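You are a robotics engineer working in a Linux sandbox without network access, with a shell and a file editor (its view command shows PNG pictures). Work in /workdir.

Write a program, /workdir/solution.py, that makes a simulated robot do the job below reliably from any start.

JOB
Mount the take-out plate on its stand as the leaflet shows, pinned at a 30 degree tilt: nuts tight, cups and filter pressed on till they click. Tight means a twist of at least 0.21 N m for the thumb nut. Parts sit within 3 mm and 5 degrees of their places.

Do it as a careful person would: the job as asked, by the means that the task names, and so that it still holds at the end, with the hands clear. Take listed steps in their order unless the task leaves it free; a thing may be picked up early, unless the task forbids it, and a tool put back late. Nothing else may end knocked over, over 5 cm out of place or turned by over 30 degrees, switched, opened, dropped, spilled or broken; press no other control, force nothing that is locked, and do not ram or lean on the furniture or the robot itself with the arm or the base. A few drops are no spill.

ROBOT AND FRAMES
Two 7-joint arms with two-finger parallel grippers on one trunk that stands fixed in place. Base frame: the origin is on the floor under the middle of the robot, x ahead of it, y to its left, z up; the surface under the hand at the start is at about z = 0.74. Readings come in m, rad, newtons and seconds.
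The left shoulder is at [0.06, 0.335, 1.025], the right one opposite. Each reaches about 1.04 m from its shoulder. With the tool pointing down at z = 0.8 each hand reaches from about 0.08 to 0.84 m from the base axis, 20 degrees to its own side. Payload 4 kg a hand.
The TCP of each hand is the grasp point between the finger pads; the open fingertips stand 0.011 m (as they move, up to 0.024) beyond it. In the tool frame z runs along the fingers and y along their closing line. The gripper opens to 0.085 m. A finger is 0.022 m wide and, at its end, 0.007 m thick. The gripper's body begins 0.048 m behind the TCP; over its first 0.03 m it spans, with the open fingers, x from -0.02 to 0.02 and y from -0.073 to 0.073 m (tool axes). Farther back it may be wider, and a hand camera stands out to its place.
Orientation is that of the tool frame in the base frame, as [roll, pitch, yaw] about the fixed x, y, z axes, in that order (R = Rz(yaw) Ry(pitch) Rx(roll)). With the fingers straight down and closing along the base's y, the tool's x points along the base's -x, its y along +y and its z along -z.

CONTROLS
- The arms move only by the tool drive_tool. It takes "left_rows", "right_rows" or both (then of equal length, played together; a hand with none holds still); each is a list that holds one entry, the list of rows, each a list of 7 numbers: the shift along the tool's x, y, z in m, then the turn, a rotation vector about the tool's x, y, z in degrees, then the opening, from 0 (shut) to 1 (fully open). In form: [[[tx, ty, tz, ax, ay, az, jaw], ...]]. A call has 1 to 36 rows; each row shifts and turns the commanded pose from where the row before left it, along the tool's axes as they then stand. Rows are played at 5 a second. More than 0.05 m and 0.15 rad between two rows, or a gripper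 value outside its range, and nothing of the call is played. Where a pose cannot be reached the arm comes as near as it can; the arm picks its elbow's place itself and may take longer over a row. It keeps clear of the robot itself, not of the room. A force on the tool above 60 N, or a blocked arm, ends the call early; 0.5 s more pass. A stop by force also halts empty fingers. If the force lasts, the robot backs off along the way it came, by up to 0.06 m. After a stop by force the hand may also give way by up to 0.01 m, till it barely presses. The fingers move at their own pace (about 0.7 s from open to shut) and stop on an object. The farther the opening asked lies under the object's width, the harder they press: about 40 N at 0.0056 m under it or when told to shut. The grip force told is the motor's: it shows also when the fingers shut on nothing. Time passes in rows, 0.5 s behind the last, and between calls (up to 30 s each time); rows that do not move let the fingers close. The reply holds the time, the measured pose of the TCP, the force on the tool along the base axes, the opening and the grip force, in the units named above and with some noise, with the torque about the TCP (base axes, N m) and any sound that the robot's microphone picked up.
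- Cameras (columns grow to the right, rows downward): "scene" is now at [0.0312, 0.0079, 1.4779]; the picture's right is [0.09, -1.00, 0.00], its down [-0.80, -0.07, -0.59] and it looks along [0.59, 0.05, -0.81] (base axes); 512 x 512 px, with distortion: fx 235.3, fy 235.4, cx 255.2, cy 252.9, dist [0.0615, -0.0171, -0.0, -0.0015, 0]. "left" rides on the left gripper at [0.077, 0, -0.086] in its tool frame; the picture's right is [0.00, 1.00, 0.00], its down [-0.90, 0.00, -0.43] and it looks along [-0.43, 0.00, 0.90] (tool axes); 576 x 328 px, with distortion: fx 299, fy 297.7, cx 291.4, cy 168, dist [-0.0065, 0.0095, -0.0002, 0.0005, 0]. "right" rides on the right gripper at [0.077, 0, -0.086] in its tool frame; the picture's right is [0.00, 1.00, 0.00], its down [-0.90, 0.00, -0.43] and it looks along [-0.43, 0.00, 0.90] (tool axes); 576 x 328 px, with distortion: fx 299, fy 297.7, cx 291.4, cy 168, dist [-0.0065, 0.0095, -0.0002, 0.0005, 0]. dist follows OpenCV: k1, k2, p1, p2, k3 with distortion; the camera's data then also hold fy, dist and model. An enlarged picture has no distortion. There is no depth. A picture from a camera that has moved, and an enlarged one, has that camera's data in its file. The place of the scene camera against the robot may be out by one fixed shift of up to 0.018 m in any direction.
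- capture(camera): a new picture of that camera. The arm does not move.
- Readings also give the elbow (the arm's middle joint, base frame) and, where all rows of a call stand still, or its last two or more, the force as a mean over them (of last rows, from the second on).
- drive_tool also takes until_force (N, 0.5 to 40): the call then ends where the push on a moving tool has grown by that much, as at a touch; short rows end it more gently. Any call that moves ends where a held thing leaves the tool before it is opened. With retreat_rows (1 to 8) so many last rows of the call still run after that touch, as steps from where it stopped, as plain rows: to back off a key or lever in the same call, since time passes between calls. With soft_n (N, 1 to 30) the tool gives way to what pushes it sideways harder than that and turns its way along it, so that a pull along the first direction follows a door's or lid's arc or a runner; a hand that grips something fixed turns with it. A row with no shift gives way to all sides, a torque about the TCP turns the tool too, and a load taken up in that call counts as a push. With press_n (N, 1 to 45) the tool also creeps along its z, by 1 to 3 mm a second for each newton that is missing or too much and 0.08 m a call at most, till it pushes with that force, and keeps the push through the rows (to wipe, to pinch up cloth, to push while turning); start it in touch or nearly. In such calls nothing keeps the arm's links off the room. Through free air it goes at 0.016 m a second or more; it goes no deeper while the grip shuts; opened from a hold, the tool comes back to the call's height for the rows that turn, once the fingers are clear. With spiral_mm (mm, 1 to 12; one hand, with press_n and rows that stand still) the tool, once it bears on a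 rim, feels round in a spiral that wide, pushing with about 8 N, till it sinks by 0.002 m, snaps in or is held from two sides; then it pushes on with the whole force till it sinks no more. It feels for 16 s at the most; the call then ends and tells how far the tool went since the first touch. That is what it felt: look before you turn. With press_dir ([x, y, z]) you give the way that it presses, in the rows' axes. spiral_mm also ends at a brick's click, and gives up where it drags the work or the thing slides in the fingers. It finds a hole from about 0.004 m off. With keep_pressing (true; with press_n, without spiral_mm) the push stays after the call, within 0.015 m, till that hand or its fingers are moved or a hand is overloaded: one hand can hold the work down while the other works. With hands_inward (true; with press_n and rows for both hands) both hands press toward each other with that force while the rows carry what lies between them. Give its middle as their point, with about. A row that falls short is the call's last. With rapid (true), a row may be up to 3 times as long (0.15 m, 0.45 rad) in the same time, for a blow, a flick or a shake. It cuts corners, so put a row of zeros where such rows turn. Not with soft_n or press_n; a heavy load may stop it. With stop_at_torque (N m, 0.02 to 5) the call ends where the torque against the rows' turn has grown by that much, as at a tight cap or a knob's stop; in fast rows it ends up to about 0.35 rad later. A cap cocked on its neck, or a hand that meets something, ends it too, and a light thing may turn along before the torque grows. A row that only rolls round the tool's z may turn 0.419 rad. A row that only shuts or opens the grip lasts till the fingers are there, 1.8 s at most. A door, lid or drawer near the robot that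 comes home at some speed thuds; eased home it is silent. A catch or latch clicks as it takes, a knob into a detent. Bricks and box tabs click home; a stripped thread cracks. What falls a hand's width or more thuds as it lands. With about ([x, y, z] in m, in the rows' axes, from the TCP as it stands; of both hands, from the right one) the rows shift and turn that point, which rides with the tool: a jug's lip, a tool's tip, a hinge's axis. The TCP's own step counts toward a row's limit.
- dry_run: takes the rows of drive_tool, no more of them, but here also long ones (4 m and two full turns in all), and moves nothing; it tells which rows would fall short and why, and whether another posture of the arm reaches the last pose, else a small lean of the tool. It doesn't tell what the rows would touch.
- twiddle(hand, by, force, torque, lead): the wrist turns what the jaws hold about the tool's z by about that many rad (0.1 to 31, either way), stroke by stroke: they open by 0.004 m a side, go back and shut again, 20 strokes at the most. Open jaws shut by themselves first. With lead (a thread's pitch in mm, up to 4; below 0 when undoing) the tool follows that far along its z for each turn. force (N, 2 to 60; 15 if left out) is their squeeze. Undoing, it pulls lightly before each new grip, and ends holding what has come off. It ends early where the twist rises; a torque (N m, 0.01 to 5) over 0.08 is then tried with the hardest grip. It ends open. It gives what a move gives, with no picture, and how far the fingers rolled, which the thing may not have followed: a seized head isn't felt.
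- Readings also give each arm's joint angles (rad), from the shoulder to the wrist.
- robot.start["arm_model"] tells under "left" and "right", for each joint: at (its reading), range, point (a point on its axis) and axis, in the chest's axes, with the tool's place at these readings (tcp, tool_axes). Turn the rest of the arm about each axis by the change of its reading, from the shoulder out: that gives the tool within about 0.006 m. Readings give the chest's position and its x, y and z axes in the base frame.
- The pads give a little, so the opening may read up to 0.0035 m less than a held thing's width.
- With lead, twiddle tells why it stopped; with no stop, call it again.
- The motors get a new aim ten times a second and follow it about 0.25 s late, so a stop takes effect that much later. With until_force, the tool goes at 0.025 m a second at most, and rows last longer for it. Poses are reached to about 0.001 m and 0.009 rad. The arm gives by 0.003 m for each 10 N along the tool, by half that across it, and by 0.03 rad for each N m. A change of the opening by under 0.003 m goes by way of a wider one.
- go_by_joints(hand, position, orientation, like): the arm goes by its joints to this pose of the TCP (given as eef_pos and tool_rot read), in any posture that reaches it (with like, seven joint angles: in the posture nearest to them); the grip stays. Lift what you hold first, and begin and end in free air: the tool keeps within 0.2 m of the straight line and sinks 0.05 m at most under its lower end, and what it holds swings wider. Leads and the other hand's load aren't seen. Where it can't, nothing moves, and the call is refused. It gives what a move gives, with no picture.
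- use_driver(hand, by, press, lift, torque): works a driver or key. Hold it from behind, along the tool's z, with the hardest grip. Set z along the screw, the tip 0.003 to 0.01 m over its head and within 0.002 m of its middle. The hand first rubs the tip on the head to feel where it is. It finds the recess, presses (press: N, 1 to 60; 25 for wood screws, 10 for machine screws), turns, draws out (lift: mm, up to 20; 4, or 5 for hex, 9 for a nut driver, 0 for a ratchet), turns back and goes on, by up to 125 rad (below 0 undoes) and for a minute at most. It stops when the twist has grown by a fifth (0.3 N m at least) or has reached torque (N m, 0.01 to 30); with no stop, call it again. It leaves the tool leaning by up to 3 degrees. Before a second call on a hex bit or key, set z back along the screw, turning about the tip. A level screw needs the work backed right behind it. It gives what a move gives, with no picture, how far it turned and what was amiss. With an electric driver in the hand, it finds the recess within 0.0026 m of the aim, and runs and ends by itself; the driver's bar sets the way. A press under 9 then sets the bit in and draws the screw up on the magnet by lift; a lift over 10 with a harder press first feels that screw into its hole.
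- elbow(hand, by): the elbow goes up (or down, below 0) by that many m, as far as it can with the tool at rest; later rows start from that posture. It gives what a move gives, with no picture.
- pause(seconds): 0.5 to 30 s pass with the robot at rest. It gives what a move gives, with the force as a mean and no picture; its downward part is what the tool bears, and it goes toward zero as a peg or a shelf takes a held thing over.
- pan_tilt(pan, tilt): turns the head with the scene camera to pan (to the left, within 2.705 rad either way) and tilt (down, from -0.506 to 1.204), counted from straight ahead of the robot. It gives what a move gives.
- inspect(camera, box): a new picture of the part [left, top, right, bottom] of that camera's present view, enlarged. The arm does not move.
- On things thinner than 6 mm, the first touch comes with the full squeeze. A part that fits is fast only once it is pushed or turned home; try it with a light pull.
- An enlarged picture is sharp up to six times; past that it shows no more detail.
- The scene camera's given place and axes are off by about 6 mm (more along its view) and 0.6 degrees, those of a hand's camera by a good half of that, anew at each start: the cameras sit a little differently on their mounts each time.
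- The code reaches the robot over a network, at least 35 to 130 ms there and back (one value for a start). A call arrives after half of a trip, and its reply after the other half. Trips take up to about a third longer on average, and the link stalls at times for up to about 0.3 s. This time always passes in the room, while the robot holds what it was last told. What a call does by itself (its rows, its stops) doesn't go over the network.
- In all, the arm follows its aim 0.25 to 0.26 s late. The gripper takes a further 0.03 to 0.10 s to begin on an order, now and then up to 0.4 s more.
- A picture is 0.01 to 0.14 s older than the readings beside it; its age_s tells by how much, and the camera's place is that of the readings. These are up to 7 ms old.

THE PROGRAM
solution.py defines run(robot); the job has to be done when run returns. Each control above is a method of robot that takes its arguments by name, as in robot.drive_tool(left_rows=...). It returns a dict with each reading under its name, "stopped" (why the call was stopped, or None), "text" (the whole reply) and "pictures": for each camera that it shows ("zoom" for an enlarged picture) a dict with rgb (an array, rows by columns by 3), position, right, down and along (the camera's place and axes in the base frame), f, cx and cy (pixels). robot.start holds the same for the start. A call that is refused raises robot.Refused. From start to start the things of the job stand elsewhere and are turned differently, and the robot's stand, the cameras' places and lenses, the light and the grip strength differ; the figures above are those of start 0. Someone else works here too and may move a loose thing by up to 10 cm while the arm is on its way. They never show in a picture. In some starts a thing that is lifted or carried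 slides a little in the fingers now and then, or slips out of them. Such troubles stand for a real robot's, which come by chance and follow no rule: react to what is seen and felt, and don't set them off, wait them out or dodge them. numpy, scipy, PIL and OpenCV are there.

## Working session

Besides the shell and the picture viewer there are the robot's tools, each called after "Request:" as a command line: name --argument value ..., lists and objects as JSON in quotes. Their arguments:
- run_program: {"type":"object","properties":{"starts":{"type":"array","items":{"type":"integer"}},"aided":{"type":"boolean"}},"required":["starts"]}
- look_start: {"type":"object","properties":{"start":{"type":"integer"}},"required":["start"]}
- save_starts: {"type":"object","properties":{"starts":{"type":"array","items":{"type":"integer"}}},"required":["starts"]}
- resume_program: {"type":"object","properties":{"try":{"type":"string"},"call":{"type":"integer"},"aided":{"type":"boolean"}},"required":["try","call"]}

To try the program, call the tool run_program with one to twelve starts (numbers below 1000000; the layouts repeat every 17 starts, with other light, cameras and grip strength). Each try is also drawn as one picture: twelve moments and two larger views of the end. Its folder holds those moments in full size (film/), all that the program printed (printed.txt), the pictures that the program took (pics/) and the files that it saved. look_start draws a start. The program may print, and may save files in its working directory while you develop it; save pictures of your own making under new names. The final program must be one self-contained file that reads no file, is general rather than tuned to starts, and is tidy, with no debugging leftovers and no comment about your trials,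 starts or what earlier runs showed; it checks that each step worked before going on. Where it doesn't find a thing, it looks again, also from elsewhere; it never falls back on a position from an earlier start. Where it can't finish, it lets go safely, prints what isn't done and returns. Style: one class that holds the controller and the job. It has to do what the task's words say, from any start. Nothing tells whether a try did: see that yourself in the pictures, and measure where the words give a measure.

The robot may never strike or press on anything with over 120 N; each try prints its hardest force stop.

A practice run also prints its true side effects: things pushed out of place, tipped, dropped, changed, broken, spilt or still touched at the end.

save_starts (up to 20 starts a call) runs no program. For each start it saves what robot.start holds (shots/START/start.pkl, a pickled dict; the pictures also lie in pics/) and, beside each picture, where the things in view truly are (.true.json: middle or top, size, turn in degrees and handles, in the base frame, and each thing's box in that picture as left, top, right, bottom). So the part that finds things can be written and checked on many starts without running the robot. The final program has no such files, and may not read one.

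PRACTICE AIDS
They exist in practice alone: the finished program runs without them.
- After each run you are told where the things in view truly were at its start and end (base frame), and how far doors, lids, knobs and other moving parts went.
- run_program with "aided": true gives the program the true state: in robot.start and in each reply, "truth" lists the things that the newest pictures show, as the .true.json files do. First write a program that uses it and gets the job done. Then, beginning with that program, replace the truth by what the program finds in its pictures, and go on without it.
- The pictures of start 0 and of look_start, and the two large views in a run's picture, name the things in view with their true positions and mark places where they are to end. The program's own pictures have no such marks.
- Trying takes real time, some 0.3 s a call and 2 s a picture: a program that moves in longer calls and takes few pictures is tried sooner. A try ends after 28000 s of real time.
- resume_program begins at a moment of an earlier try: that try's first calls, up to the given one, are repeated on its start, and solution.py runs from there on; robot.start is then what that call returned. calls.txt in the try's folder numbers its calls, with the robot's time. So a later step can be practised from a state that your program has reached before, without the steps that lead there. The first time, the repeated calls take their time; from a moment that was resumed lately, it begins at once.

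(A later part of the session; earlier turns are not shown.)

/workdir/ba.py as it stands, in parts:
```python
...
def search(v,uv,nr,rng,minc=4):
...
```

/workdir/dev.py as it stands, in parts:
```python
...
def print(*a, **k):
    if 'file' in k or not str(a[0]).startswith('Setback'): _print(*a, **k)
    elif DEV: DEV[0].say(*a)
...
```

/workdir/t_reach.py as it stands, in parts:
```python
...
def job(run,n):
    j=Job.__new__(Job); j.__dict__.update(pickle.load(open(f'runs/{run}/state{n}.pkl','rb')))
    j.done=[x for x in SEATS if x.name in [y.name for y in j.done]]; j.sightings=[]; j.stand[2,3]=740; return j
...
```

Request:
run_program --starts '[121,104,115,123,124,126,128,130,131,132,134,138]' --aided true

```text
start 121: the program ran to its end; ended at 1555 s after 549 calls; force stops 0; side effects: none; picture: runs/032_start121/film.png
truly, at the start (base frame, m): take-out plate middle [0.607, -0.17, 0.763], turned -134.0 degrees; locating dowel middle [0.128, -0.828, 0.757], turned 57.0 degrees; locating dowel middle [0.29, -0.888, 0.757], turned -179.0 degrees; index pin middle [0.319, -0.603, 0.75], turned 145.0 degrees; bellows cup middle [0.783, -0.13, 0.753], turned 14.0 degrees; bellows cup middle [0.797, -0.285, 0.763], turned 154.0 degrees; bellows cup middle [0.699, -0.428, 0.753], turned 52.0 degrees; bellows cup middle [0.664, -0.454, 0.753], turned -15.0 degrees; bellows cup middle [0.726, -0.393, 0.763], turned 36.0 degrees; thumb nut middle [0.385, -0.743, 0.748], turned 145.0 degrees; thumb nut middle [0.205, -0.821, 0.748], turned -90.0 degrees; vacuum filter middle [0.149, -0.603, 0.754], turned -122.0 degrees; plate rest middle [0.607, -0.17, 0.746], turned -134.0 degrees; dowel holder middle [0.29, -0.785, 0.752],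 turned -135.0 degrees
truly, at the end (base frame, m): take-out plate middle [0.492, -0.492, 0.841], turned -135.0 degrees; locating dowel middle [0.442, -0.546, 0.837], turned -151.0 degrees; index pin middle [0.342, -0.581, 0.807], turned 100.0 degrees; bellows cup middle [0.436, -0.581, 0.871], turned 10.0 degrees; bellows cup middle [0.393, -0.538, 0.836], turned -118.0 degrees; bellows cup middle [0.581, -0.435, 0.871], turned 67.0 degrees; bellows cup middle [0.414, -0.559, 0.853], turned -31.0 degrees; bellows cup middle [0.538, -0.392, 0.836], turned -77.0 degrees; bellows cup middle [0.56, -0.414, 0.853], turned 28.0 degrees; thumb nut middle [0.52, -0.461, 0.846], turned -129.0 degrees; thumb nut middle [0.461, -0.52, 0.846], turned -91.0 degrees; vacuum filter middle [0.487, -0.486, 0.854], turned -33.0 degrees; dowel holder middle [0.29, -0.785, 0.752], turned -135.0 degrees
truly, parts that move: tilt cradle turns from 0 (shut) to 60 (open) degrees: -0 at the start, -0 to 30.3 on the way, 30 at the end
The plate is mounted.

start 104: the program ran to its end; ended at 1276 s after 434 calls; force stops 0; side effects: none; picture: runs/032_start104/film.png
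truly, at the start (base frame, m): take-out plate middle [0.607, -0.17, 0.763], turned -134.0 degrees; locating dowel middle [0.128, -0.828, 0.757], turned 57.0 degrees; locating dowel middle [0.29, -0.888, 0.757], turned -179.0 degrees; index pin middle [0.319, -0.603, 0.75], turned 145.0 degrees; bellows cup middle [0.783, -0.13, 0.753], turned 14.0 degrees; bellows cup middle [0.797, -0.285, 0.763], turned 154.0 degrees; bellows cup middle [0.699, -0.428, 0.753], turned 52.0 degrees; bellows cup middle [0.664, -0.454, 0.753], turned -15.0 degrees; bellows cup middle [0.726, -0.393, 0.763], turned 36.0 degrees; thumb nut middle [0.385, -0.743, 0.748], turned 145.0 degrees; thumb nut middle [0.205, -0.821, 0.748], turned -90.0 degrees; vacuum filter middle [0.149, -0.603, 0.754], turned -122.0 degrees; dowel holder middle [0.29, -0.785, 0.752], turned -135.0 degrees; plate rest middle [0.607, -0.17, 0.746], turned -134.0 degrees; tilt cradle middle [0.496, -0.494, 0.833], turned to -0.0 degrees (shut 0.0, open 60.0)
truly, at the end (base frame, m): take-out plate middle [0.492, -0.492, 0.841], turned -135.0 degrees; locating dowel middle [0.442, -0.545, 0.837], turned -49.0 degrees; index pin middle [0.342, -0.581, 0.807], turned 100.0 degrees; bellows cup middle [0.436, -0.581, 0.871], turned -149.0 degrees; bellows cup middle [0.393, -0.538, 0.836], turned -118.0 degrees; bellows cup middle [0.581, -0.435, 0.871], turned 65.0 degrees; bellows cup middle [0.414, -0.559, 0.853], turned -2.0 degrees; bellows cup middle [0.539, -0.392, 0.836], turned -73.0 degrees; bellows cup middle [0.56, -0.414, 0.853], turned -156.0 degrees; thumb nut middle [0.52, -0.461, 0.846], turned -128.0 degrees; thumb nut middle [0.461, -0.52, 0.846], turned 56.0 degrees; vacuum filter middle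 [0.487, -0.486, 0.854], turned -47.0 degrees; dowel holder middle [0.29, -0.785, 0.752], turned -135.0 degrees
truly, parts that move: tilt cradle turns from 0 (shut) to 60 (open) degrees: -0 at the start, -0 to 30.1 on the way, 30 at the end
The plate is mounted.

start 115: the program ran to its end; ended at 1430 s after 488 calls; force stops 0; side effects: none; picture: runs/032_start115/film.png
truly, at the start (base frame, m): take-out plate middle [0.666, -0.113, 0.763], turned -136.0 degrees; locating dowel middle [0.536, -0.602, 0.757], turned 120.0 degrees; locating dowel middle [0.49, -0.661, 0.757], turned -50.0 degrees; index pin middle [0.31, -0.596, 0.75], turned 125.0 degrees; bellows cup middle [0.791, -0.103, 0.753], turned 42.0 degrees; bellows cup middle [0.893, -0.403, 0.753], turned 56.0 degrees; bellows cup middle [0.773, -0.178, 0.753], turned -60.0 degrees; bellows cup middle [0.865, -0.382, 0.75], turned 40.0 degrees; bellows cup middle [0.672, -0.27, 0.753], turned -43.0 degrees; bellows cup middle [0.775, -0.358, 0.763], turned 38.0 degrees; thumb nut middle [0.204, -0.551, 0.748], turned -70.0 degrees; thumb nut middle [0.071, -0.674, 0.748], turned 123.0 degrees; tilt cradle middle [0.532, -0.458, 0.833], turned to -0.0 degrees (shut 0.0, open 60.0); dowel holder middle [0.325, -0.75, 0.752], turned -135.0 degrees
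truly, at the end (base frame, m): take-out plate middle [0.527, -0.457, 0.841], turned -135.0 degrees; locating dowel middle [0.581, -0.407, 0.837], turned -162.0 degrees; locating dowel middle [0.477, -0.51, 0.837], turned 179.0 degrees; index pin middle [0.377, -0.545, 0.807], turned 100.0 degrees; bellows cup middle [0.574, -0.357, 0.836], turned 111.0 degrees; bellows cup middle [0.471, -0.546, 0.871], turned -126.0 degrees; bellows cup middle [0.595, -0.379, 0.853], turned 33.0 degrees; bellows cup middle [0.428, -0.503, 0.836], turned 162.0 degrees; bellows cup middle [0.616, -0.4, 0.871], turned 103.0 degrees; bellows cup middle [0.449, -0.524, 0.853], turned -52.0 degrees; thumb nut middle [0.556, -0.426, 0.846], turned 61.0 degrees; thumb nut middle [0.496, -0.485, 0.846], turned -110.0 degrees; vacuum filter middle [0.522, -0.451, 0.854], turned -175.0 degrees; dowel holder middle [0.325, -0.75, 0.752], turned -135.0 degrees
truly, parts that move: tilt cradle turns from 0 (shut) to 60 (open) degrees: -0 at the start, -0 to 30.1 on the way, 30 at the end
The plate is mounted.

start 123: the program ran to its end; ended at 1286 s after 443 calls; force stops 0; side effects: none; picture: runs/032_start123/film.png
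truly, at the start (base frame, m): take-out plate middle [0.359, 0.328, 0.763], turned -93.0 degrees; locating dowel middle [0.644, -0.245, 0.757], turned -136.0 degrees; locating dowel middle [0.402, -0.21, 0.757], turned 129.0 degrees; index pin middle [0.439, -0.222, 0.75], turned -171.0 degrees; bellows cup middle [0.54, 0.427, 0.763], turned -102.0 degrees; bellows cup middle [0.719, 0.416, 0.753], turned 23.0 degrees; bellows cup middle [0.552, 0.322, 0.763], turned -130.0 degrees; bellows cup middle [0.606, 0.334, 0.763], turned -84.0 degrees; bellows cup middle [0.487, 0.299, 0.763], turned 151.0 degrees; bellows cup middle [0.595, 0.22, 0.753], turned 157.0 degrees; thumb nut middle [0.56, -0.136, 0.748], turned -102.0 degrees; thumb nut middle [0.584, -0.405, 0.748], turned -92.0 degrees; vacuum filter middle [0.477, -0.399, 0.754], turned 8.0 degrees; tilt cradle middle [0.5, 0.052, 0.833], turned to -0.0 degrees (shut 0.0, open 60.0); plate rest middle [0.378, 0.338, 0.746], turned -95.0 degrees; cup board middle [0.557, 0.362, 0.749], turned -102.0 degrees
truly, at the end (base frame, m): take-out plate middle [0.496, 0.05, 0.841], turned -90.0 degrees; locating dowel middle [0.498, -0.023, 0.837], turned -13.0 degrees; index pin middle [0.452, -0.119, 0.807], turned 146.0 degrees; bellows cup middle [0.489, -0.053, 0.853], turned 150.0 degrees; bellows cup middle [0.519, -0.053, 0.871], turned -70.0 degrees; bellows cup middle [0.458, 0.153, 0.836], turned 167.0 degrees; bellows cup middle [0.519, 0.153, 0.871], turned -137.0 degrees; bellows cup middle [0.489, 0.153, 0.853], turned -38.0 degrees; bellows cup middle [0.458, -0.053, 0.836], turned 110.0 degrees; thumb nut middle [0.494, 0.092, 0.846], turned 17.0 degrees; thumb nut middle [0.494, 0.008,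 0.846], turned -7.0 degrees; vacuum filter middle [0.488, 0.05, 0.854], turned 97.0 degrees
truly, parts that move: tilt cradle turns from 0 (shut) to 60 (open) degrees: -0 at the start, -0 to 30.2 on the way, 30 at the end
The plate is mounted.

start 124: the program ran to its end; ended at 1714 s after 578 calls; force stops 0; side effects: none; picture: runs/032_start124/film.png
truly, at the start (base frame, m): take-out plate middle [0.16, 0.605, 0.763], turned -21.0 degrees; locating dowel middle [0.712, 0.356, 0.757], turned 8.0 degrees; locating dowel middle [0.477, 0.295, 0.757], turned 136.0 degrees; index pin middle [0.658, 0.286, 0.75], turned -91.0 degrees; bellows cup middle [0.256, 0.69, 0.753], turned 143.0 degrees; bellows cup middle [0.308, 0.635, 0.753], turned -170.0 degrees; bellows cup middle [0.335, 0.738, 0.763], turned 92.0 degrees; bellows cup middle [0.361, 0.555, 0.753], turned -71.0 degrees; bellows cup middle [0.526, 0.711, 0.753], turned 172.0 degrees; thumb nut middle [0.693, 0.206, 0.748], turned 26.0 degrees; thumb nut middle [0.918, 0.232, 0.748], turned 151.0 degrees; vacuum filter middle [0.744, 0.098, 0.754], turned -161.0 degrees; tilt cradle middle [0.529, 0.461, 0.833], turned to -0.0 degrees (shut 0.0, open 60.0); cup board middle [0.343, 0.725, 0.749], turned -45.0 degrees
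truly, at the end (base frame, m): take-out plate middle [0.528, 0.456, 0.841], turned -45.0 degrees; locating dowel middle [0.478, 0.51, 0.837], turned -51.0 degrees; locating dowel middle [0.581, 0.407, 0.837], turned -134.0 degrees; index pin middle [0.616, 0.306, 0.807], turned -172.0 degrees; bellows cup middle [0.45, 0.524, 0.853], turned 130.0 degrees; bellows cup middle [0.574, 0.357, 0.836], turned 171.0 degrees; bellows cup middle [0.428, 0.503, 0.836], turned -175.0 degrees; bellows cup middle [0.596, 0.378, 0.854], turned -38.0 degrees; bellows cup middle [0.471, 0.545, 0.871], turned 151.0 degrees; bellows cup middle [0.617, 0.4, 0.871], turned 103.0 degrees; thumb nut middle [0.556, 0.426, 0.846], turned -140.0 degrees; thumb nut middle [0.496, 0.485, 0.846], turned 93.0 degrees; vacuum filter middle [0.522, 0.451, 0.854], turned 83.0 degrees; plate rest middle [0.168, 0.622, 0.746], turned -35.0 degrees; cup board middle [0.343, 0.725, 0.749], turned -45.0 degrees
truly, parts that move: tilt cradle turns from 0 (shut) to 60 (open) degrees: -0 at the start, -0 to 30.2 on the way, 30.1 at the end
The plate is mounted.

start 126: the program ran to its end; ended at 1267 s after 447 calls; force stops 0; side effects: none; picture: runs/032_start126/film.png
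truly, at the start (base frame, m): take-out plate middle [0.475, 0.448, 0.763], turned -98.0 degrees; locating dowel middle [0.618, -0.146, 0.757], turned 175.0 degrees; locating dowel middle [0.806, -0.238, 0.757], turned 119.0 degrees; index pin middle [0.464, -0.097, 0.75], turned -160.0 degrees; bellows cup middle [0.634, 0.565, 0.753], turned -130.0 degrees; bellows cup middle [0.838, 0.464, 0.753], turned -60.0 degrees; bellows cup middle [0.592, 0.402, 0.763], turned 152.0 degrees; bellows cup middle [0.758, 0.44, 0.75], turned 73.0 degrees; bellows cup middle [0.629, 0.364, 0.763], turned 43.0 degrees; bellows cup middle [0.744, 0.349, 0.753], turned -56.0 degrees; thumb nut middle [0.558, -0.097, 0.748], turned 144.0 degrees; thumb nut middle [0.574, -0.241, 0.748], turned -3.0 degrees; vacuum filter middle [0.573, -0.312, 0.754], turned 4.0 degrees; plate rest middle [0.475, 0.448, 0.746], turned -98.0 degrees; tilt cradle middle [0.6, 0.102, 0.833], turned to -0.0 degrees (shut 0.0, open 60.0)
truly, at the end (base frame, m): take-out plate middle [0.596, 0.1, 0.841], turned 90.0 degrees; locating dowel middle [0.598, 0.173, 0.837], turned -120.0 degrees; locating dowel middle [0.598, 0.027, 0.837], turned 63.0 degrees; index pin middle [0.552, -0.069, 0.807], turned 7.0 degrees; bellows cup middle [0.619, 0.203, 0.871], turned -86.0 degrees; bellows cup middle [0.619, -0.003, 0.871], turned 121.0 degrees; bellows cup middle [0.588, 0.203, 0.853], turned -29.0 degrees; bellows cup middle [0.558, -0.003, 0.836], turned 70.0 degrees; bellows cup middle [0.558, 0.203, 0.836], turned -67.0 degrees; bellows cup middle [0.589, -0.003, 0.853], turned -59.0 degrees; thumb nut middle [0.594, 0.142, 0.846], turned 152.0 degrees; thumb nut middle [0.594, 0.058, 0.846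], turned 42.0 degrees; vacuum filter middle [0.588, 0.1, 0.854], turned 67.0 degrees
truly, parts that move: tilt cradle turns from 0 (shut) to 60 (open) degrees: -0 at the start, -0 to 30.1 on the way, 30 at the end
The plate is mounted.

start 128: the program ran to its end; ended at 1165 s after 413 calls; force stops 0; side effects: none; picture: runs/032_start128/film.png
truly, at the start (base frame, m): take-out plate middle [0.461, 0.352, 0.761], turned -111.0 degrees; locating dowel middle [0.647, -0.126, 0.757], turned 68.0 degrees; locating dowel middle [0.492, -0.007, 0.757], turned 116.0 degrees; index pin middle [0.482, -0.152, 0.75], turned -160.0 degrees; bellows cup middle [0.623, 0.5, 0.763], turned 120.0 degrees; bellows cup middle [0.845, 0.445, 0.753], turned 42.0 degrees; bellows cup middle [0.585, 0.427, 0.763], turned 144.0 degrees; bellows cup middle [0.817, 0.367, 0.753], turned -90.0 degrees; bellows cup middle [0.778, 0.223, 0.753], turned -22.0 degrees; bellows cup middle [0.703, 0.236, 0.753], turned -125.0 degrees; thumb nut middle [0.464, -0.223, 0.748], turned -51.0 degrees; thumb nut middle [0.554, -0.237, 0.748], turned 52.0 degrees; vacuum filter middle [0.558, -0.373, 0.754], turned 168.0 degrees; tilt cradle middle [0.6, 0.102, 0.833], turned to -0.0 degrees (shut 0.0, open 60.0); plate rest middle [0.474, 0.393, 0.746], turned -102.0 degrees; cup board middle [0.642, 0.43, 0.749], turned -85.0 degrees
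truly, at the end (base frame, m): take-out plate middle [0.596, 0.1, 0.841], turned 90.0 degrees; locating dowel middle [0.598, 0.173, 0.837], turned 97.0 degrees; locating dowel middle [0.598, 0.028, 0.837], turned 100.0 degrees; index pin middle [0.552, -0.069, 0.807], turned 149.0 degrees; bellows cup middle [0.619, -0.003, 0.871], turned -17.0 degrees; bellows cup middle [0.589, -0.003, 0.853], turned -94.0 degrees; bellows cup middle [0.558, -0.003, 0.836], turned -40.0 degrees; bellows cup middle [0.619, 0.203, 0.871], turned 17.0 degrees; bellows cup middle [0.558, 0.203, 0.836], turned -139.0 degrees; bellows cup middle [0.588, 0.203, 0.853], turned 157.0 degrees; thumb nut middle [0.594, 0.058, 0.846], turned -13.0 degrees; thumb nut middle [0.594, 0.142, 0.846], turned 94.0 degrees; vacuum filter middle [0.588, 0.1, 0.854], turned -114.0 degrees
truly, parts that move: tilt cradle turns from 0 (shut) to 60 (open) degrees: -0 at the start, -0 to 30.3 on the way, 29.9 at the end
The plate is mounted.

start 130: the program ran to its end; ended at 1431 s after 481 calls; force stops 0; side effects: none; picture: runs/032_start130/film.png
truly, at the start (base frame, m): take-out plate middle [0.495, 0.302, 0.763], turned -83.0 degrees; locating dowel middle [0.458, -0.087, 0.757], turned 164.0 degrees; locating dowel middle [0.583, -0.413, 0.757], turned 42.0 degrees; index pin middle [0.457, -0.185, 0.75], turned 148.0 degrees; bellows cup middle [0.577, 0.492, 0.753], turned -74.0 degrees; bellows cup middle [0.639, 0.467, 0.753], turned -41.0 degrees; bellows cup middle [0.555, 0.329, 0.753], turned 19.0 degrees; bellows cup middle [0.78, 0.326, 0.75], turned 59.0 degrees; bellows cup middle [0.633, 0.27, 0.763], turned -139.0 degrees; bellows cup middle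 [0.727, 0.16, 0.753], turned -4.0 degrees; thumb nut middle [0.535, -0.284, 0.748], turned -52.0 degrees; vacuum filter middle [0.438, -0.313, 0.754], turned 79.0 degrees; tilt cradle middle [0.6, 0.002, 0.833], turned to -0.0 degrees (shut 0.0, open 60.0); plate rest middle [0.484, 0.325, 0.746], turned -72.0 degrees; cup board middle [0.655, 0.32, 0.749], turned -90.0 degrees; dowel holder middle [0.66, -0.35, 0.752], turned -90.0 degrees
truly, at the end (base frame, m): take-out plate middle [0.596, 0.0, 0.841], turned -90.0 degrees; locating dowel middle [0.598, -0.073, 0.837], turned 75.0 degrees; index pin middle [0.552, -0.169, 0.807], turned 3.0 degrees; bellows cup middle [0.589, -0.103, 0.854], turned -75.0 degrees; bellows cup middle [0.619, 0.103, 0.871], turned -178.0 degrees; bellows cup middle [0.558, 0.103, 0.836], turned 56.0 degrees; bellows cup middle [0.559, -0.103, 0.836], turned 70.0 degrees; bellows cup middle [0.588, 0.103, 0.853], turned 155.0 degrees; bellows cup middle [0.619, -0.103, 0.871], turned -96.0 degrees; thumb nut middle [0.594, 0.042, 0.846], turned 6.0 degrees; thumb nut middle [0.594, -0.042, 0.846], turned 109.0 degrees; vacuum filter middle [0.588, 0.0, 0.854], turned 81.0 degrees
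truly, parts that move: tilt cradle turns from 0 (shut) to 60 (open) degrees: -0 at the start, -0 to 30.1 on the way, 30 at the end
The plate is mounted.

start 131: the program ran to its end; ended at 1574 s after 436 calls; force stops 0; side effects: none; picture: runs/032_start131/film.png
truly, at the start (base frame, m): take-out plate middle [0.389, 0.317, 0.763], turned -101.0 degrees; locating dowel middle [0.7, -0.33, 0.757], turned 3.0 degrees; locating dowel middle [0.648, -0.019, 0.757], turned 23.0 degrees; index pin middle [0.427, -0.184, 0.75], turned -146.0 degrees; bellows cup middle [0.488, 0.374, 0.75], turned -83.0 degrees; bellows cup middle [0.573, 0.509, 0.75], turned 167.0 degrees; bellows cup middle [0.564, 0.355, 0.763], turned 159.0 degrees; bellows cup middle [0.705, 0.322, 0.753], turned -117.0 degrees; bellows cup middle [0.576, 0.287, 0.763], turned 13.0 degrees; bellows cup middle [0.709, 0.25, 0.753], turned -46.0 degrees; thumb nut middle [0.601, -0.15, 0.748], turned -108.0 degrees; thumb nut middle [0.499, -0.443, 0.748], turned 178.0 degrees; vacuum filter middle [0.465, -0.349, 0.754], turned -55.0 degrees; tilt cradle middle [0.55, 0.052, 0.833], turned to -0.0 degrees (shut 0.0, open 60.0); plate rest middle [0.405, 0.297, 0.746], turned -91.0 degrees; cup board middle [0.573, 0.364, 0.749], turned -79.0 degrees
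truly, at the end (base frame, m): take-out plate middle [0.546, 0.051, 0.841], turned 90.0 degrees; locating dowel middle [0.548, -0.023, 0.837], turned -143.0 degrees; locating dowel middle [0.548, 0.124, 0.837], turned 84.0 degrees; index pin middle [0.502, -0.119, 0.807], turned 147.0 degrees; bellows cup middle [0.539, 0.154, 0.853], turned 175.0 degrees; bellows cup middle [0.569, -0.052, 0.871], turned 154.0 degrees; bellows cup middle [0.508, 0.154, 0.836], turned 154.0 degrees; bellows cup middle [0.508, -0.052, 0.836], turned 169.0 degrees; bellows cup middle [0.569, 0.154, 0.871], turned -118.0 degrees; bellows cup middle [0.538, -0.052, 0.853], turned -55.0 degrees; thumb nut middle [0.544, 0.092, 0.846], turned -73.0 degrees; thumb nut middle [0.544, 0.008, 0.846], turned -83.0 degrees; vacuum filter middle [0.538, 0.051, 0.854], turned 22.0 degrees
truly, parts that move: tilt cradle turns from 0 (shut) to 60 (open) degrees: -0 at the start, -0 to 30.1 on the way, 30 at the end
The plate is mounted.

start 132: the program ran to its end; ended at 1327 s after 470 calls; force stops 0; side effects: none; picture: runs/032_start132/film.png
truly, at the start (base frame, m): take-out plate middle [0.666, -0.113, 0.763], turned -136.0 degrees; locating dowel middle [0.536, -0.602, 0.757], turned 120.0 degrees; locating dowel middle [0.49, -0.661, 0.757], turned -50.0 degrees; index pin middle [0.31, -0.596, 0.75], turned 125.0 degrees; bellows cup middle [0.791, -0.103, 0.753], turned 42.0 degrees; bellows cup middle [0.893, -0.403, 0.753], turned 56.0 degrees; bellows cup middle [0.773, -0.178, 0.753], turned -60.0 degrees; bellows cup middle [0.865, -0.382, 0.75], turned 40.0 degrees; bellows cup middle [0.672, -0.27, 0.753], turned -43.0 degrees; bellows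 cup middle [0.775, -0.358, 0.763], turned 38.0 degrees; thumb nut middle [0.204, -0.551, 0.748], turned -70.0 degrees; vacuum filter middle [0.213, -0.639, 0.754], turned 73.0 degrees; tilt cradle middle [0.532, -0.459, 0.833], turned to -0.0 degrees (shut 0.0, open 60.0); plate rest middle [0.666, -0.113, 0.746], turned -136.0 degrees
truly, at the end (base frame, m): take-out plate middle [0.528, -0.456, 0.841], turned -135.0 degrees; locating dowel middle [0.581, -0.407, 0.837], turned -162.0 degrees; locating dowel middle [0.478, -0.51, 0.837], turned 177.0 degrees; index pin middle [0.377, -0.545, 0.807], turned 100.0 degrees; bellows cup middle [0.617, -0.4, 0.871], turned 81.0 degrees; bellows cup middle [0.471, -0.545, 0.871], turned -127.0 degrees; bellows cup middle [0.595, -0.378, 0.854], turned 32.0 degrees; bellows cup middle [0.429, -0.502, 0.836], turned 162.0 degrees; bellows cup middle [0.574, -0.357, 0.836], turned -147.0 degrees; bellows cup middle [0.45, -0.524, 0.853], turned -65.0 degrees; thumb nut middle [0.556, -0.426, 0.846], turned 58.0 degrees; thumb nut middle [0.496, -0.485, 0.846], turned -123.0 degrees; vacuum filter middle [0.522, -0.451, 0.854], turned -80.0 degrees; dowel holder middle [0.325, -0.75, 0.752], turned -135.0 degrees
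truly, parts that move: tilt cradle turns from 0 (shut) to 60 (open) degrees: -0 at the start, -0 to 30.1 on the way, 30 at the end
The plate is mounted.

start 134: the program ran to its end; ended at 1375 s after 463 calls; force stops 0; side effects: none; picture: runs/032_start134/film.png
truly, at the start (base frame, m): take-out plate middle [0.47, 0.32, 0.763], turned -83.0 degrees; locating dowel middle [0.656, -0.228, 0.757], turned 36.0 degrees; locating dowel middle [0.581, -0.331, 0.757], turned 11.0 degrees; index pin middle [0.497, -0.254, 0.75], turned -166.0 degrees; bellows cup middle [0.721, 0.465, 0.753], turned 35.0 degrees; bellows cup middle [0.646, 0.444, 0.753], turned 151.0 degrees; bellows cup middle [0.568, 0.36, 0.753], turned -166.0 degrees; bellows cup middle [0.664, 0.372, 0.763], turned 91.0 degrees; bellows cup middle [0.596, 0.302, 0.763], turned -6.0 degrees; bellows cup middle [0.727, 0.192, 0.753], turned -46.0 degrees; thumb nut middle [0.485, -0.194, 0.748], turned -96.0 degrees; thumb nut middle [0.59, -0.396, 0.748], turned -130.0 degrees; vacuum filter middle [0.471, -0.374, 0.754], turned -176.0 degrees; tilt cradle middle [0.6, 0.002, 0.833], turned to -0.0 degrees (shut 0.0, open 60.0); leaflet middle [0.816, -0.101, 0.873], turned -88.0 degrees; dowel holder middle [0.66, -0.35, 0.752], turned -90.0 degrees
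truly, at the end (base frame, m): take-out plate middle [0.596, 0.0, 0.841], turned -90.0 degrees; locating dowel middle [0.598, -0.073, 0.837], turned -140.0 degrees; index pin middle [0.552, -0.169, 0.807], turned 145.0 degrees; bellows cup middle [0.558, -0.103, 0.836], turned -128.0 degrees; bellows cup middle [0.619, 0.103, 0.871], turned -161.0 degrees; bellows cup middle [0.588, 0.103, 0.853], turned 68.0 degrees; bellows cup middle [0.588, -0.103, 0.853], turned 20.0 degrees; bellows cup middle [0.558, 0.103, 0.836], turned -24.0 degrees; bellows cup middle [0.619, -0.103, 0.871], turned -82.0 degrees; thumb nut middle [0.594, 0.042, 0.846], turned -139.0 degrees; thumb nut middle [0.594, -0.042, 0.846], turned -77.0 degrees; vacuum filter middle [0.588, 0.0, 0.854], turned -146.0 degrees
truly, parts that move: tilt cradle turns from 0 (shut) to 60 (open) degrees: -0 at the start, -0 to 30.2 on the way, 30 at the end
The plate is mounted.

start 138: the program ran to its end; ended at 1333 s after 464 calls; force stops 0; side effects: none; picture: runs/032_start138/film.png
truly, at the start (base frame, m): take-out plate middle [0.607, -0.17, 0.763], turned -134.0 degrees; locating dowel middle [0.128, -0.828, 0.757], turned 57.0 degrees; locating dowel middle [0.29, -0.888, 0.757], turned -179.0 degrees; index pin middle [0.319, -0.603, 0.75], turned 145.0 degrees; bellows cup middle [0.783, -0.13, 0.753], turned 14.0 degrees; bellows cup middle [0.797, -0.285, 0.763], turned 154.0 degrees; bellows cup middle [0.699, -0.428, 0.753], turned 52.0 degrees; bellows cup middle [0.664, -0.454, 0.753], turned -15.0 degrees; bellows cup middle [0.726, -0.393, 0.763], turned 36.0 degrees; thumb nut middle [0.385, -0.743, 0.748], turned 145.0 degrees; thumb nut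 middle [0.205, -0.821, 0.748], turned -90.0 degrees; vacuum filter middle [0.149, -0.603, 0.754], turned -122.0 degrees; dowel holder middle [0.29, -0.785, 0.752], turned -135.0 degrees; plate rest middle [0.607, -0.17, 0.746], turned -134.0 degrees
truly, at the end (base frame, m): take-out plate middle [0.492, -0.492, 0.841], turned -135.0 degrees; locating dowel middle [0.442, -0.545, 0.837], turned -49.0 degrees; index pin middle [0.342, -0.581, 0.807], turned 100.0 degrees; bellows cup middle [0.436, -0.581, 0.871], turned 85.0 degrees; bellows cup middle [0.392, -0.538, 0.837], turned 66.0 degrees; bellows cup middle [0.581, -0.435, 0.871], turned 67.0 degrees; bellows cup middle [0.414, -0.56, 0.853], turned -1.0 degrees; bellows cup middle [0.538, -0.393, 0.836], turned -68.0 degrees; bellows cup middle [0.56, -0.414, 0.853], turned 50.0 degrees; thumb nut middle [0.52, -0.461, 0.846], turned -130.0 degrees; thumb nut middle [0.461, -0.52, 0.846], turned 53.0 degrees; vacuum filter middle [0.487, -0.487, 0.854], turned -47.0 degrees; dowel holder middle [0.29, -0.785, 0.752], turned -135.0 degrees
truly, parts that move: tilt cradle turns from 0 (shut) to 60 (open) degrees: -0 at the start, -0 to 30.3 on the way, 30 at the end
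The plate is mounted.
```

```bash
cd /workdir; ./an.sh 032 | uniq -f 3 | grep -v " again \| hold \| END \| LOST " | sed -e 's/ \(cup\|dow\|nut\|fil\|pla\|pin\) \([0-9]\)/ \2/g' | cut -c1-170; cat > tw.sh <<'E'
for r in /workdir/runs/$1*; do echo -n "${r##*start}: "; grep -o "rolled: [-0-9.]*\|strokes: [0-9]*\|torque asked\|on nothing" $r/log.txt | sed -e 's/rolled: \(-\?[0-9]*\..\).*/ \1/' -e 's/strokes: /\//' -e 's/torque asked/*/' | tr -d '\n' | sed -e 's/ 6.9\/[34]/./g'; echo; done
E
bash tw.sh 032
```

```text
== 032_start104 The plate is mounted.
  #434 1276s FINAL 30.0 0.8/93 0.7/30 0.3/30 0.3/30 0.8/30 0.9/30 1.2/30 0.9/30 1.2/30 1.2/29 1.5/30 0.8/28 0.7/30
== 032_start115 The plate is mounted.
  #276 1012s Setback: the filter is no longer where it was.
  #488 1430s FINAL 30.0 1.4/93 0.7/30 0.8/30 0.3/30 0.8/30 0.9/30 1.2/30 0.9/29 1.2/30 1.2/30 1.5/30 0.8/29 0.7/30
== 032_start121 The plate is mounted.
  #151 522s Setback: the fingers did not close on the part.
  #169 555s ! go_by_joints the robot refused a move (it found no way there; nothing moved) S [-46.4 -40.5 175.2]
  #169 555s Setback: the robot refused a move (it found no way there; nothing moved).
  #191 601s ! go_by_joints the robot refused a move (it found no way there; nothing moved) S [-48.1 -42.8 173.5]
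  #191 601s Setback: the robot refused a move (it found no way there; nothing moved).
  #442 1309s ! drive_tool the cup slipped out of the fingers S [-90.6 -65.2 107.9]
  #475 1404s ! drive_tool the cup slipped out of the fingers S [-121.2 -49.3 79.7]
  #549 1555s FINAL 30.0 0.8/93 0.7/30 0.3/30 0.3/30 0.9/30 0.8/30 1.2/30 0.9/30 1.4/30 1.2/28 1.5/31 0.8/30 0.7/30
== 032_start123 The plate is mounted.
  #443 1286s FINAL 30.0 0.8/93 0.5/30 0.3/30 0.3/30 0.8/30 0.8/30 1.0/30 0.7/30 0.9/30 0.6/30 0.7/30 0.9/30 0.6/30
== 032_start124 The plate is mounted.
  #122 272s ! drive_tool the thumb nut slipped out of the fingers S [-119.9 -108.7 68.5]
  #162 351s ! drive_tool the thumb nut slipped out of the fingers S [-159.5 -310.1 90.5]
  #539 1643s Setback: the front left cup does not sit true.
  #578 1714s FINAL 30.1 0.7/93 1.6/30 0.3/30 0.8/30 1.1/30 0.8/30 1.2/30 1.4/30 0.8/30 1.7/30 1.8/28 1.2/26 1.1/27
== 032_start126 The plate is mounted.
  #447 1267s FINAL 30.0 0.8/93 0.5/30 0.3/30 0.3/30 0.8/30 0.8/30 1.0/30 1.4/30 0.9/30 0.6/29 0.7/30 0.9/29 0.6/29
== 032_start128 The plate is mounted.
  #413 1165s FINAL 29.9 0.8/92 0.5/30 0.3/30 0.3/30 0.8/30 1.3/30 1.0/30 1.4/30 0.9/30 0.6/30 0.7/30 0.9/30 0.6/30
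== 032_start130 The plate is mounted.
  #300 1070s Setback: the fingers did not close on the part.
  #481 1431s FINAL 30.0 0.8/93 0.5/30 0.3/30 0.3/30 0.8/30 0.8/30 1.0/30 1.4/30 0.9/30 0.6/29 0.5/30 0.1/30 0.6/30
== 032_start131 The plate is mounted.
  #436 1574s FINAL 30.0 0.8/93 1.1/30 0.3/30 0.3/30 1.3/30 0.8/30 1.4/30 1.2/29 1.4/30 1.2/30 1.7/30 1.4/30 1.2/30
== 032_start132 The plate is mounted.
  #470 1327s FINAL 30.0 1.4/93 1.6/30 0.8/30 0.3/30 0.8/30 1.1/30 1.2/30 1.6/29 1.2/30 1.1/30 1.4/30 2.0/29 1.7/28
== 032_start134 The plate is mounted.
  #145 512s Setback: the fingers did not close on the part.
  #463 1375s FINAL 30.0 0.8/93 0.5/30 0.3/30 0.3/30 0.8/30 0.8/30 1.0/30 1.4/30 0.9/30 0.6/30 1.4/30 0.9/29 0.6/30
== 032_start138 The plate is mounted.
  #376 1148s ! drive_tool the cup slipped out of the fingers S [-31.5 264.2 159.3]
  #464 1333s FINAL 30.0 0.8/93 0.7/30 0.3/30 0.3/30 145.8/30 0.9/30 0.3/30 0.9/30 0.8/28 1.2/29 0.9/30 1.6/30 0.7/27
104: ..... 3.0/3* 1.9/4*..... 3.1/3* 1.5/4*
115: ..... 3.1/4* 6.2/6*..... 2.8/3* 0.4/2*
121: ..... 2.5/3* 0.0/2*..... 2.8/4* 0.0/2*
123: ..... 2.3/3* 0.0/2*..... 2.8/3* 0.0/2*
124: ..... 4.3/5* 1.3/4*..... 6.9/7 6.9/7 0.0/2* 1.9/6*
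126: ..... 2.6/3* 0.0/2*..... 2.9/3* 0.0/2*
128: ..... 2.4/3* 0.0/2*..... 2.7/3* 0.0/2*
130: ..... 2.4/4* 2.9/4*..... 3.9/6* 0.9/4*
131: ..... 6.9/9 6.9/5.. 4.8/6* 5.7/7*..... 3.0/3*. 1.2/3* 1.0/4*
132: ..... 2.9/4* 0.0/2*..... 3.0/4* 0.0/2*
134: ..... 2.6/3* 0.0/2*..... 3.1/4* 1.2/3*
138: ..... 2.5/3* 0.0/2*..... 3.1/3* 0.0/2*
```

```bash
cd /workdir && grep "refused" runs/032_start121/log.txt | grep "!" | cut -c60-250; python -c "
from t_reach import *
np.set_printoptions(precision=2)
print(job('032_start121',9).arms['right'].limits)"; cat > cups.py <<'E'
import glob,re,sys
import numpy as np
from collections import defaultdict
D=defaultdict(list)
for f in sorted(sum([glob.glob(f'/workdir/runs/{p}*/log.txt') for p in sys.argv[1].split(',')],[])):
    T=open(f).read()
    m=re.search('FINAL(.*)',T)
    if not m: continue
    fin=re.findall(r'(?:cup|fil) ([\d.]+)/(\d+)',m[1])
    for k,(d,t) in enumerate(fin):
        if float(d)>4 or f'STEP {14+k} ' not in T: continue
        S=T.split(f'STEP {14+k} ')[1].split('STEP')[0]; 
        if ' plan ' not in S: continue
        S=S[S.rindex(' plan '):]
        lean=int(re.search(r'lean (\d+)',S)[1]); h=re.search(r'hold .* truetilt (\d+)',S)[1]
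        ins=re.findall(r' in (\[.*)',S); se=re.findall(r'seated .* moved (\[[^\]]*\])',S)
        mv=np.array(se[-1][1:-1].split(),float)
        D[lean].append(int(t)-30)
        if abs(int(t)-30)>2 or np.hypot(*mv[3:5])>3: print(f[14:-8],k,'lean',lean,'held',h,'final',t,'seen',mv[3:5],re.search(r'in tool (.*)',S)[1],*[re.sub(' +',' ',x) for x in ins])
for k in sorted(D): print(k,dict(zip(*map(list,map(lambda a:a.tolist(),np.unique(D[k],return_counts=True))))))
E
python cups.py 027,028,032 | sed -e 's/  */ /g' -e 's/\[ /[/g' | cut -c1-220
```

```text
 no way there; nothing moved) S [-46.4 -40.5 175.2] [ 0.9  0.5  1.5  2.3 -1.1  0.4 -3.1] [ 1.9 -0.7  1.6  2.3 -1.7 -1.1 -2.4] [ 432.5 -492.   914.8] None
 no way there; nothing moved) S [-48.1 -42.8 173.5] [ 0.7  0.3  1.1  2.3 -0.2  0.2 -2.7] [ 1.3 -0.2  1.3  2.3 -0.9 -0.5 -1.9] [ 545.  -471.3 1096.9] None
[[-3.05 -2.2  -3.05  0.03 -3.05 -2.04 -3.05]
 [ 3.05  2.2   3.05  2.53  3.05  2.04  3.05]]
027_start109 5 lean 15 held 30 final 27 seen [-0.6 2.5] [-4.8 0. 34.2] [1.3 -0.6 -4.3 0.1 0.1 0. ] [-0.2 -0.5 0.4 -0. 0.1 0.1] clicked
028_start109 6 lean 15 held 30 final 27 seen [-0.7 2.7] [-4.8 0. 34.2] [1.8 -0.5 -5.1 -0.2 0.1 -0.2] [0.5 -0.7 -0.3 -0.4 0.1 -0.2] clicked
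028_start114 4 lean 0 held 31 final 28 seen [2.6 1.5] [0. 0. 34.8] [0.7 -1. -5.3 -0. -0.1 -0.4] [-0.9 -0.8 -0.1 0.3 -0.3 0.1] clicked
028_start127 2 lean 15 held 30 final 27 seen [0.7 2.5] [-4.8 0. 34.2] [1.6 0.2 -5.4 0.1 -0.2 -0. ] [0.2 0. -0.2 -0.1 -0.3 -0. ] clicked
028_start127 3 lean 15 held 30 final 28 seen [1.6 2.6] [4.8 0. 34.2] [-1.1 0.2 -4.5 0. 0.1 0.2] [-0.1 0.1 -0. 0. -0.1 0.1] clicked
028_start127 5 lean 15 held 30 final 27 seen [0.4 2.6] [-4.8 0. 34.2] [1.3 0.1 -4.5 -0. -0.2 0. ] [0.3 0.2 -0.2 -0.1 -0.2 0. ] clicked
032_start124 5 lean 0 held 30 final 26 seen [-0.3 3.5] [0. 0. 34.8] [0.3 -0.5 -4.3 0.1 0.3 0. ] [0.4 -0.5 -0.7 -0.1 0.2 0. ] clicked
032_start124 6 lean 0 held 30 final 27 seen [0.2 2.7] [0. 0. 34.8] [0.3 0.6 -4.9 0.1 0.2 -0.2] [0. 0.8 0.2 0.1 0.3 -0.2] clicked
032_start138 6 lean 15 held 30 final 27 seen [0.2 2.9] [4.8 0. 34.2] [-1.4 0.1 -4. -0.1 0.1 0.1] [-0.4 -0.1 0.4 -0.1 0.2 0.1] clicked
0 {-4: 1, -3: 1, -2: 9, -1: 6, 0: 75, 1: 1}
15 {-3: 5, -2: 7, -1: 17, 0: 65, 1: 3}
30 {-2: 3, -1: 2, 0: 7}
45 {-1: 7, 0: 6}
60 {-1: 3, 0: 11}
```

```bash
cd /workdir && cat > cups2.py <<'E'
import glob,re,sys
import numpy as np
np.set_printoptions(precision=1,suppress=True,linewidth=150)
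A=[]
for f in sorted(sum([glob.glob(f'/workdir/runs/{p}*/log.txt') for p in sys.argv[1].split(',')],[])):
    T=open(f).read()
    st=re.findall(r's stand \[([^\]]*)\] \[array\(\[([^\]]*)\]',T)
    if not st: continue
    e=np.array(st[-1][0].split(),float); t=np.array(st[-1][1].split(','),float); yaw=45*round(e[5]/45); c,s=np.cos(np.radians(yaw)),np.sin(np.radians(yaw))
    R=np.array([[c,s],[-s,c]]); d=R@e[:2]-np.round(R@t[:2]/10)*10
    M=np.array([x.split() for x in re.findall(r'seated cup .* score 0.[4-9].* moved \[([^\]]*)\]',T.split('STEP 21')[0])],float).reshape(-1,6)
    if len(M)<4: continue
    A.append(np.r_[d,e[5]-yaw,M.mean(0)[[0,1,4,3]],M.std(0)[[4,3]],np.hypot(M[:,3],M[:,4]).max()]); print(f[14:-8],A[-1])
A=np.array(A); np.set_printoptions(precision=2); print(A.mean(0),A.std(0),np.corrcoef(A[:,0],A[:,5])[0,1],np.corrcoef(A[:,1],A[:,6])[0,1])
E
python cups2.py 027,028,032
```

```text
027_start102 [-0.1  0.   0.1 -0.7 -0.1  0.   0.1  0.3  0.5  1.2]
027_start104 [ 0.1 -0.2  0.  -0.8 -0.5  0.9 -0.2  0.9  0.8  2.2]
027_start105 [ 0.1  0.3  0.1 -0.6  0.7  0.6  0.4  0.6  0.9  2.3]
027_start106 [ 0.1 -0.2  0.  -0.8  0.3  0.9  0.4  0.8  0.7  2.3]
027_start109 [ 0.   0.3 -0.1 -0.5 -0.8  0.6 -1.1  1.1  0.7  2.6]
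027_start111 [ 0.   0.   0.  -0.6 -0.1  0.5  0.1  0.5  0.4  1.5]
027_start113 [ 0.   0.3 -0.  -0.6 -0.2  0.  -0.   0.7  0.6  1.6]
027_start115 [-0.  -0.   0.  -0.6 -0.5  0.7 -0.2  0.3  0.8  1.9]
027_start117 [-0.1  0.5 -0.  -0.5  0.1  0.4  0.3  0.6  0.4  1.9]
027_start118 [ 0.   0.2  0.1 -0.8 -0.4  0.6 -0.2  0.9  0.4  2.1]
028_start107 [-0.   0.   0.1 -0.7  0.2  0.4  0.3  0.3  0.6  1.7]
028_start109 [ 0.1  0.3  0.  -1.  -0.8  0.8 -0.   1.   0.5  2.8]
028_start114 [ 0.   0.3  0.1 -0.6  0.1  0.7  0.4  0.8  1.   3. ]
028_start119 [ 0.1  0.2  0.  -0.9 -0.7  0.2 -0.2  0.4  0.4  0.9]
028_start120 [ 0.  -0.1  0.1 -0.8 -0.   0.1 -0.1  0.3  0.3  0.8]
028_start122 [ 0.   0.2  0.2 -0.6 -0.1  0.4 -0.2  0.8  0.3  1.7]
028_start125 [-0.3  0.   0.  -0.6  0.1  0.1 -0.1  0.4  0.3  0.9]
028_start127 [ 0.   0.2  0.  -0.8  0.3  1.7  1.   0.9  0.7  3.1]
028_start129 [-0.1  0.3  0.  -0.9  0.2  0.3 -0.2  0.3  0.2  0.7]
028_start133 [ 0.  -0.1  0.  -0.8  0.3  0.5  0.3  0.6  0.6  2. ]
028_start135 [ 0.1  0.3  0.  -1.  -0.9  1.3 -0.5  1.1  0.5  2.7]
032_start104 [ 0.  -0.3  0.  -0.8  0.7  0.7  0.2  0.8  0.5  2.1]
032_start115 [ 0.  -0.1 -0.1 -0.6  0.1  0.5 -0.3  0.3  0.4  1.1]
032_start121 [-0.2 -0.1  0.  -0.6  0.3  0.2  0.3  0.7  0.4  1.7]
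032_start123 [ 0.   0.   0.1 -0.7 -0.5  0.2 -0.4  0.3  0.8  1.8]
032_start124 [ 0.1  0.1  0.  -0.7 -0.7  1.4  0.2  1.4  0.5  3.5]
032_start126 [ 0.   0.3 -0.  -0.8 -0.3  0.9 -0.   0.6  0.5  1.9]
032_start128 [-0.1  0.2  0.  -0.7  0.1  0.2  0.2  0.3  0.2  0.9]
032_start130 [ 0.   0.2 -0.  -1.1  0.1  0.3  0.4  0.8  0.7  2.3]
032_start131 [ 0.1  0.2  0.  -0.7  0.6  0.3 -0.1  0.5  0.4  1.4]
032_start132 [ 0.  -0.1  0.  -0.9  1.   0.7  0.4  0.7  0.8  2. ]
032_start134 [ 0.   0.   0.  -0.8  0.4  0.2  0.5  0.5  0.6  1.5]
032_start138 [-0.   0.1  0.2 -0.7  0.   0.9  0.1  1.2  0.5  2.9]
[-0.    0.1   0.03 -0.73 -0.04  0.55  0.05  0.66  0.53  1.91] [0.09 0.19 0.07 0.15 0.46 0.38 0.37 0.31 0.2  0.7 ] 0.4617303931642764 -0.11516014588194513
```

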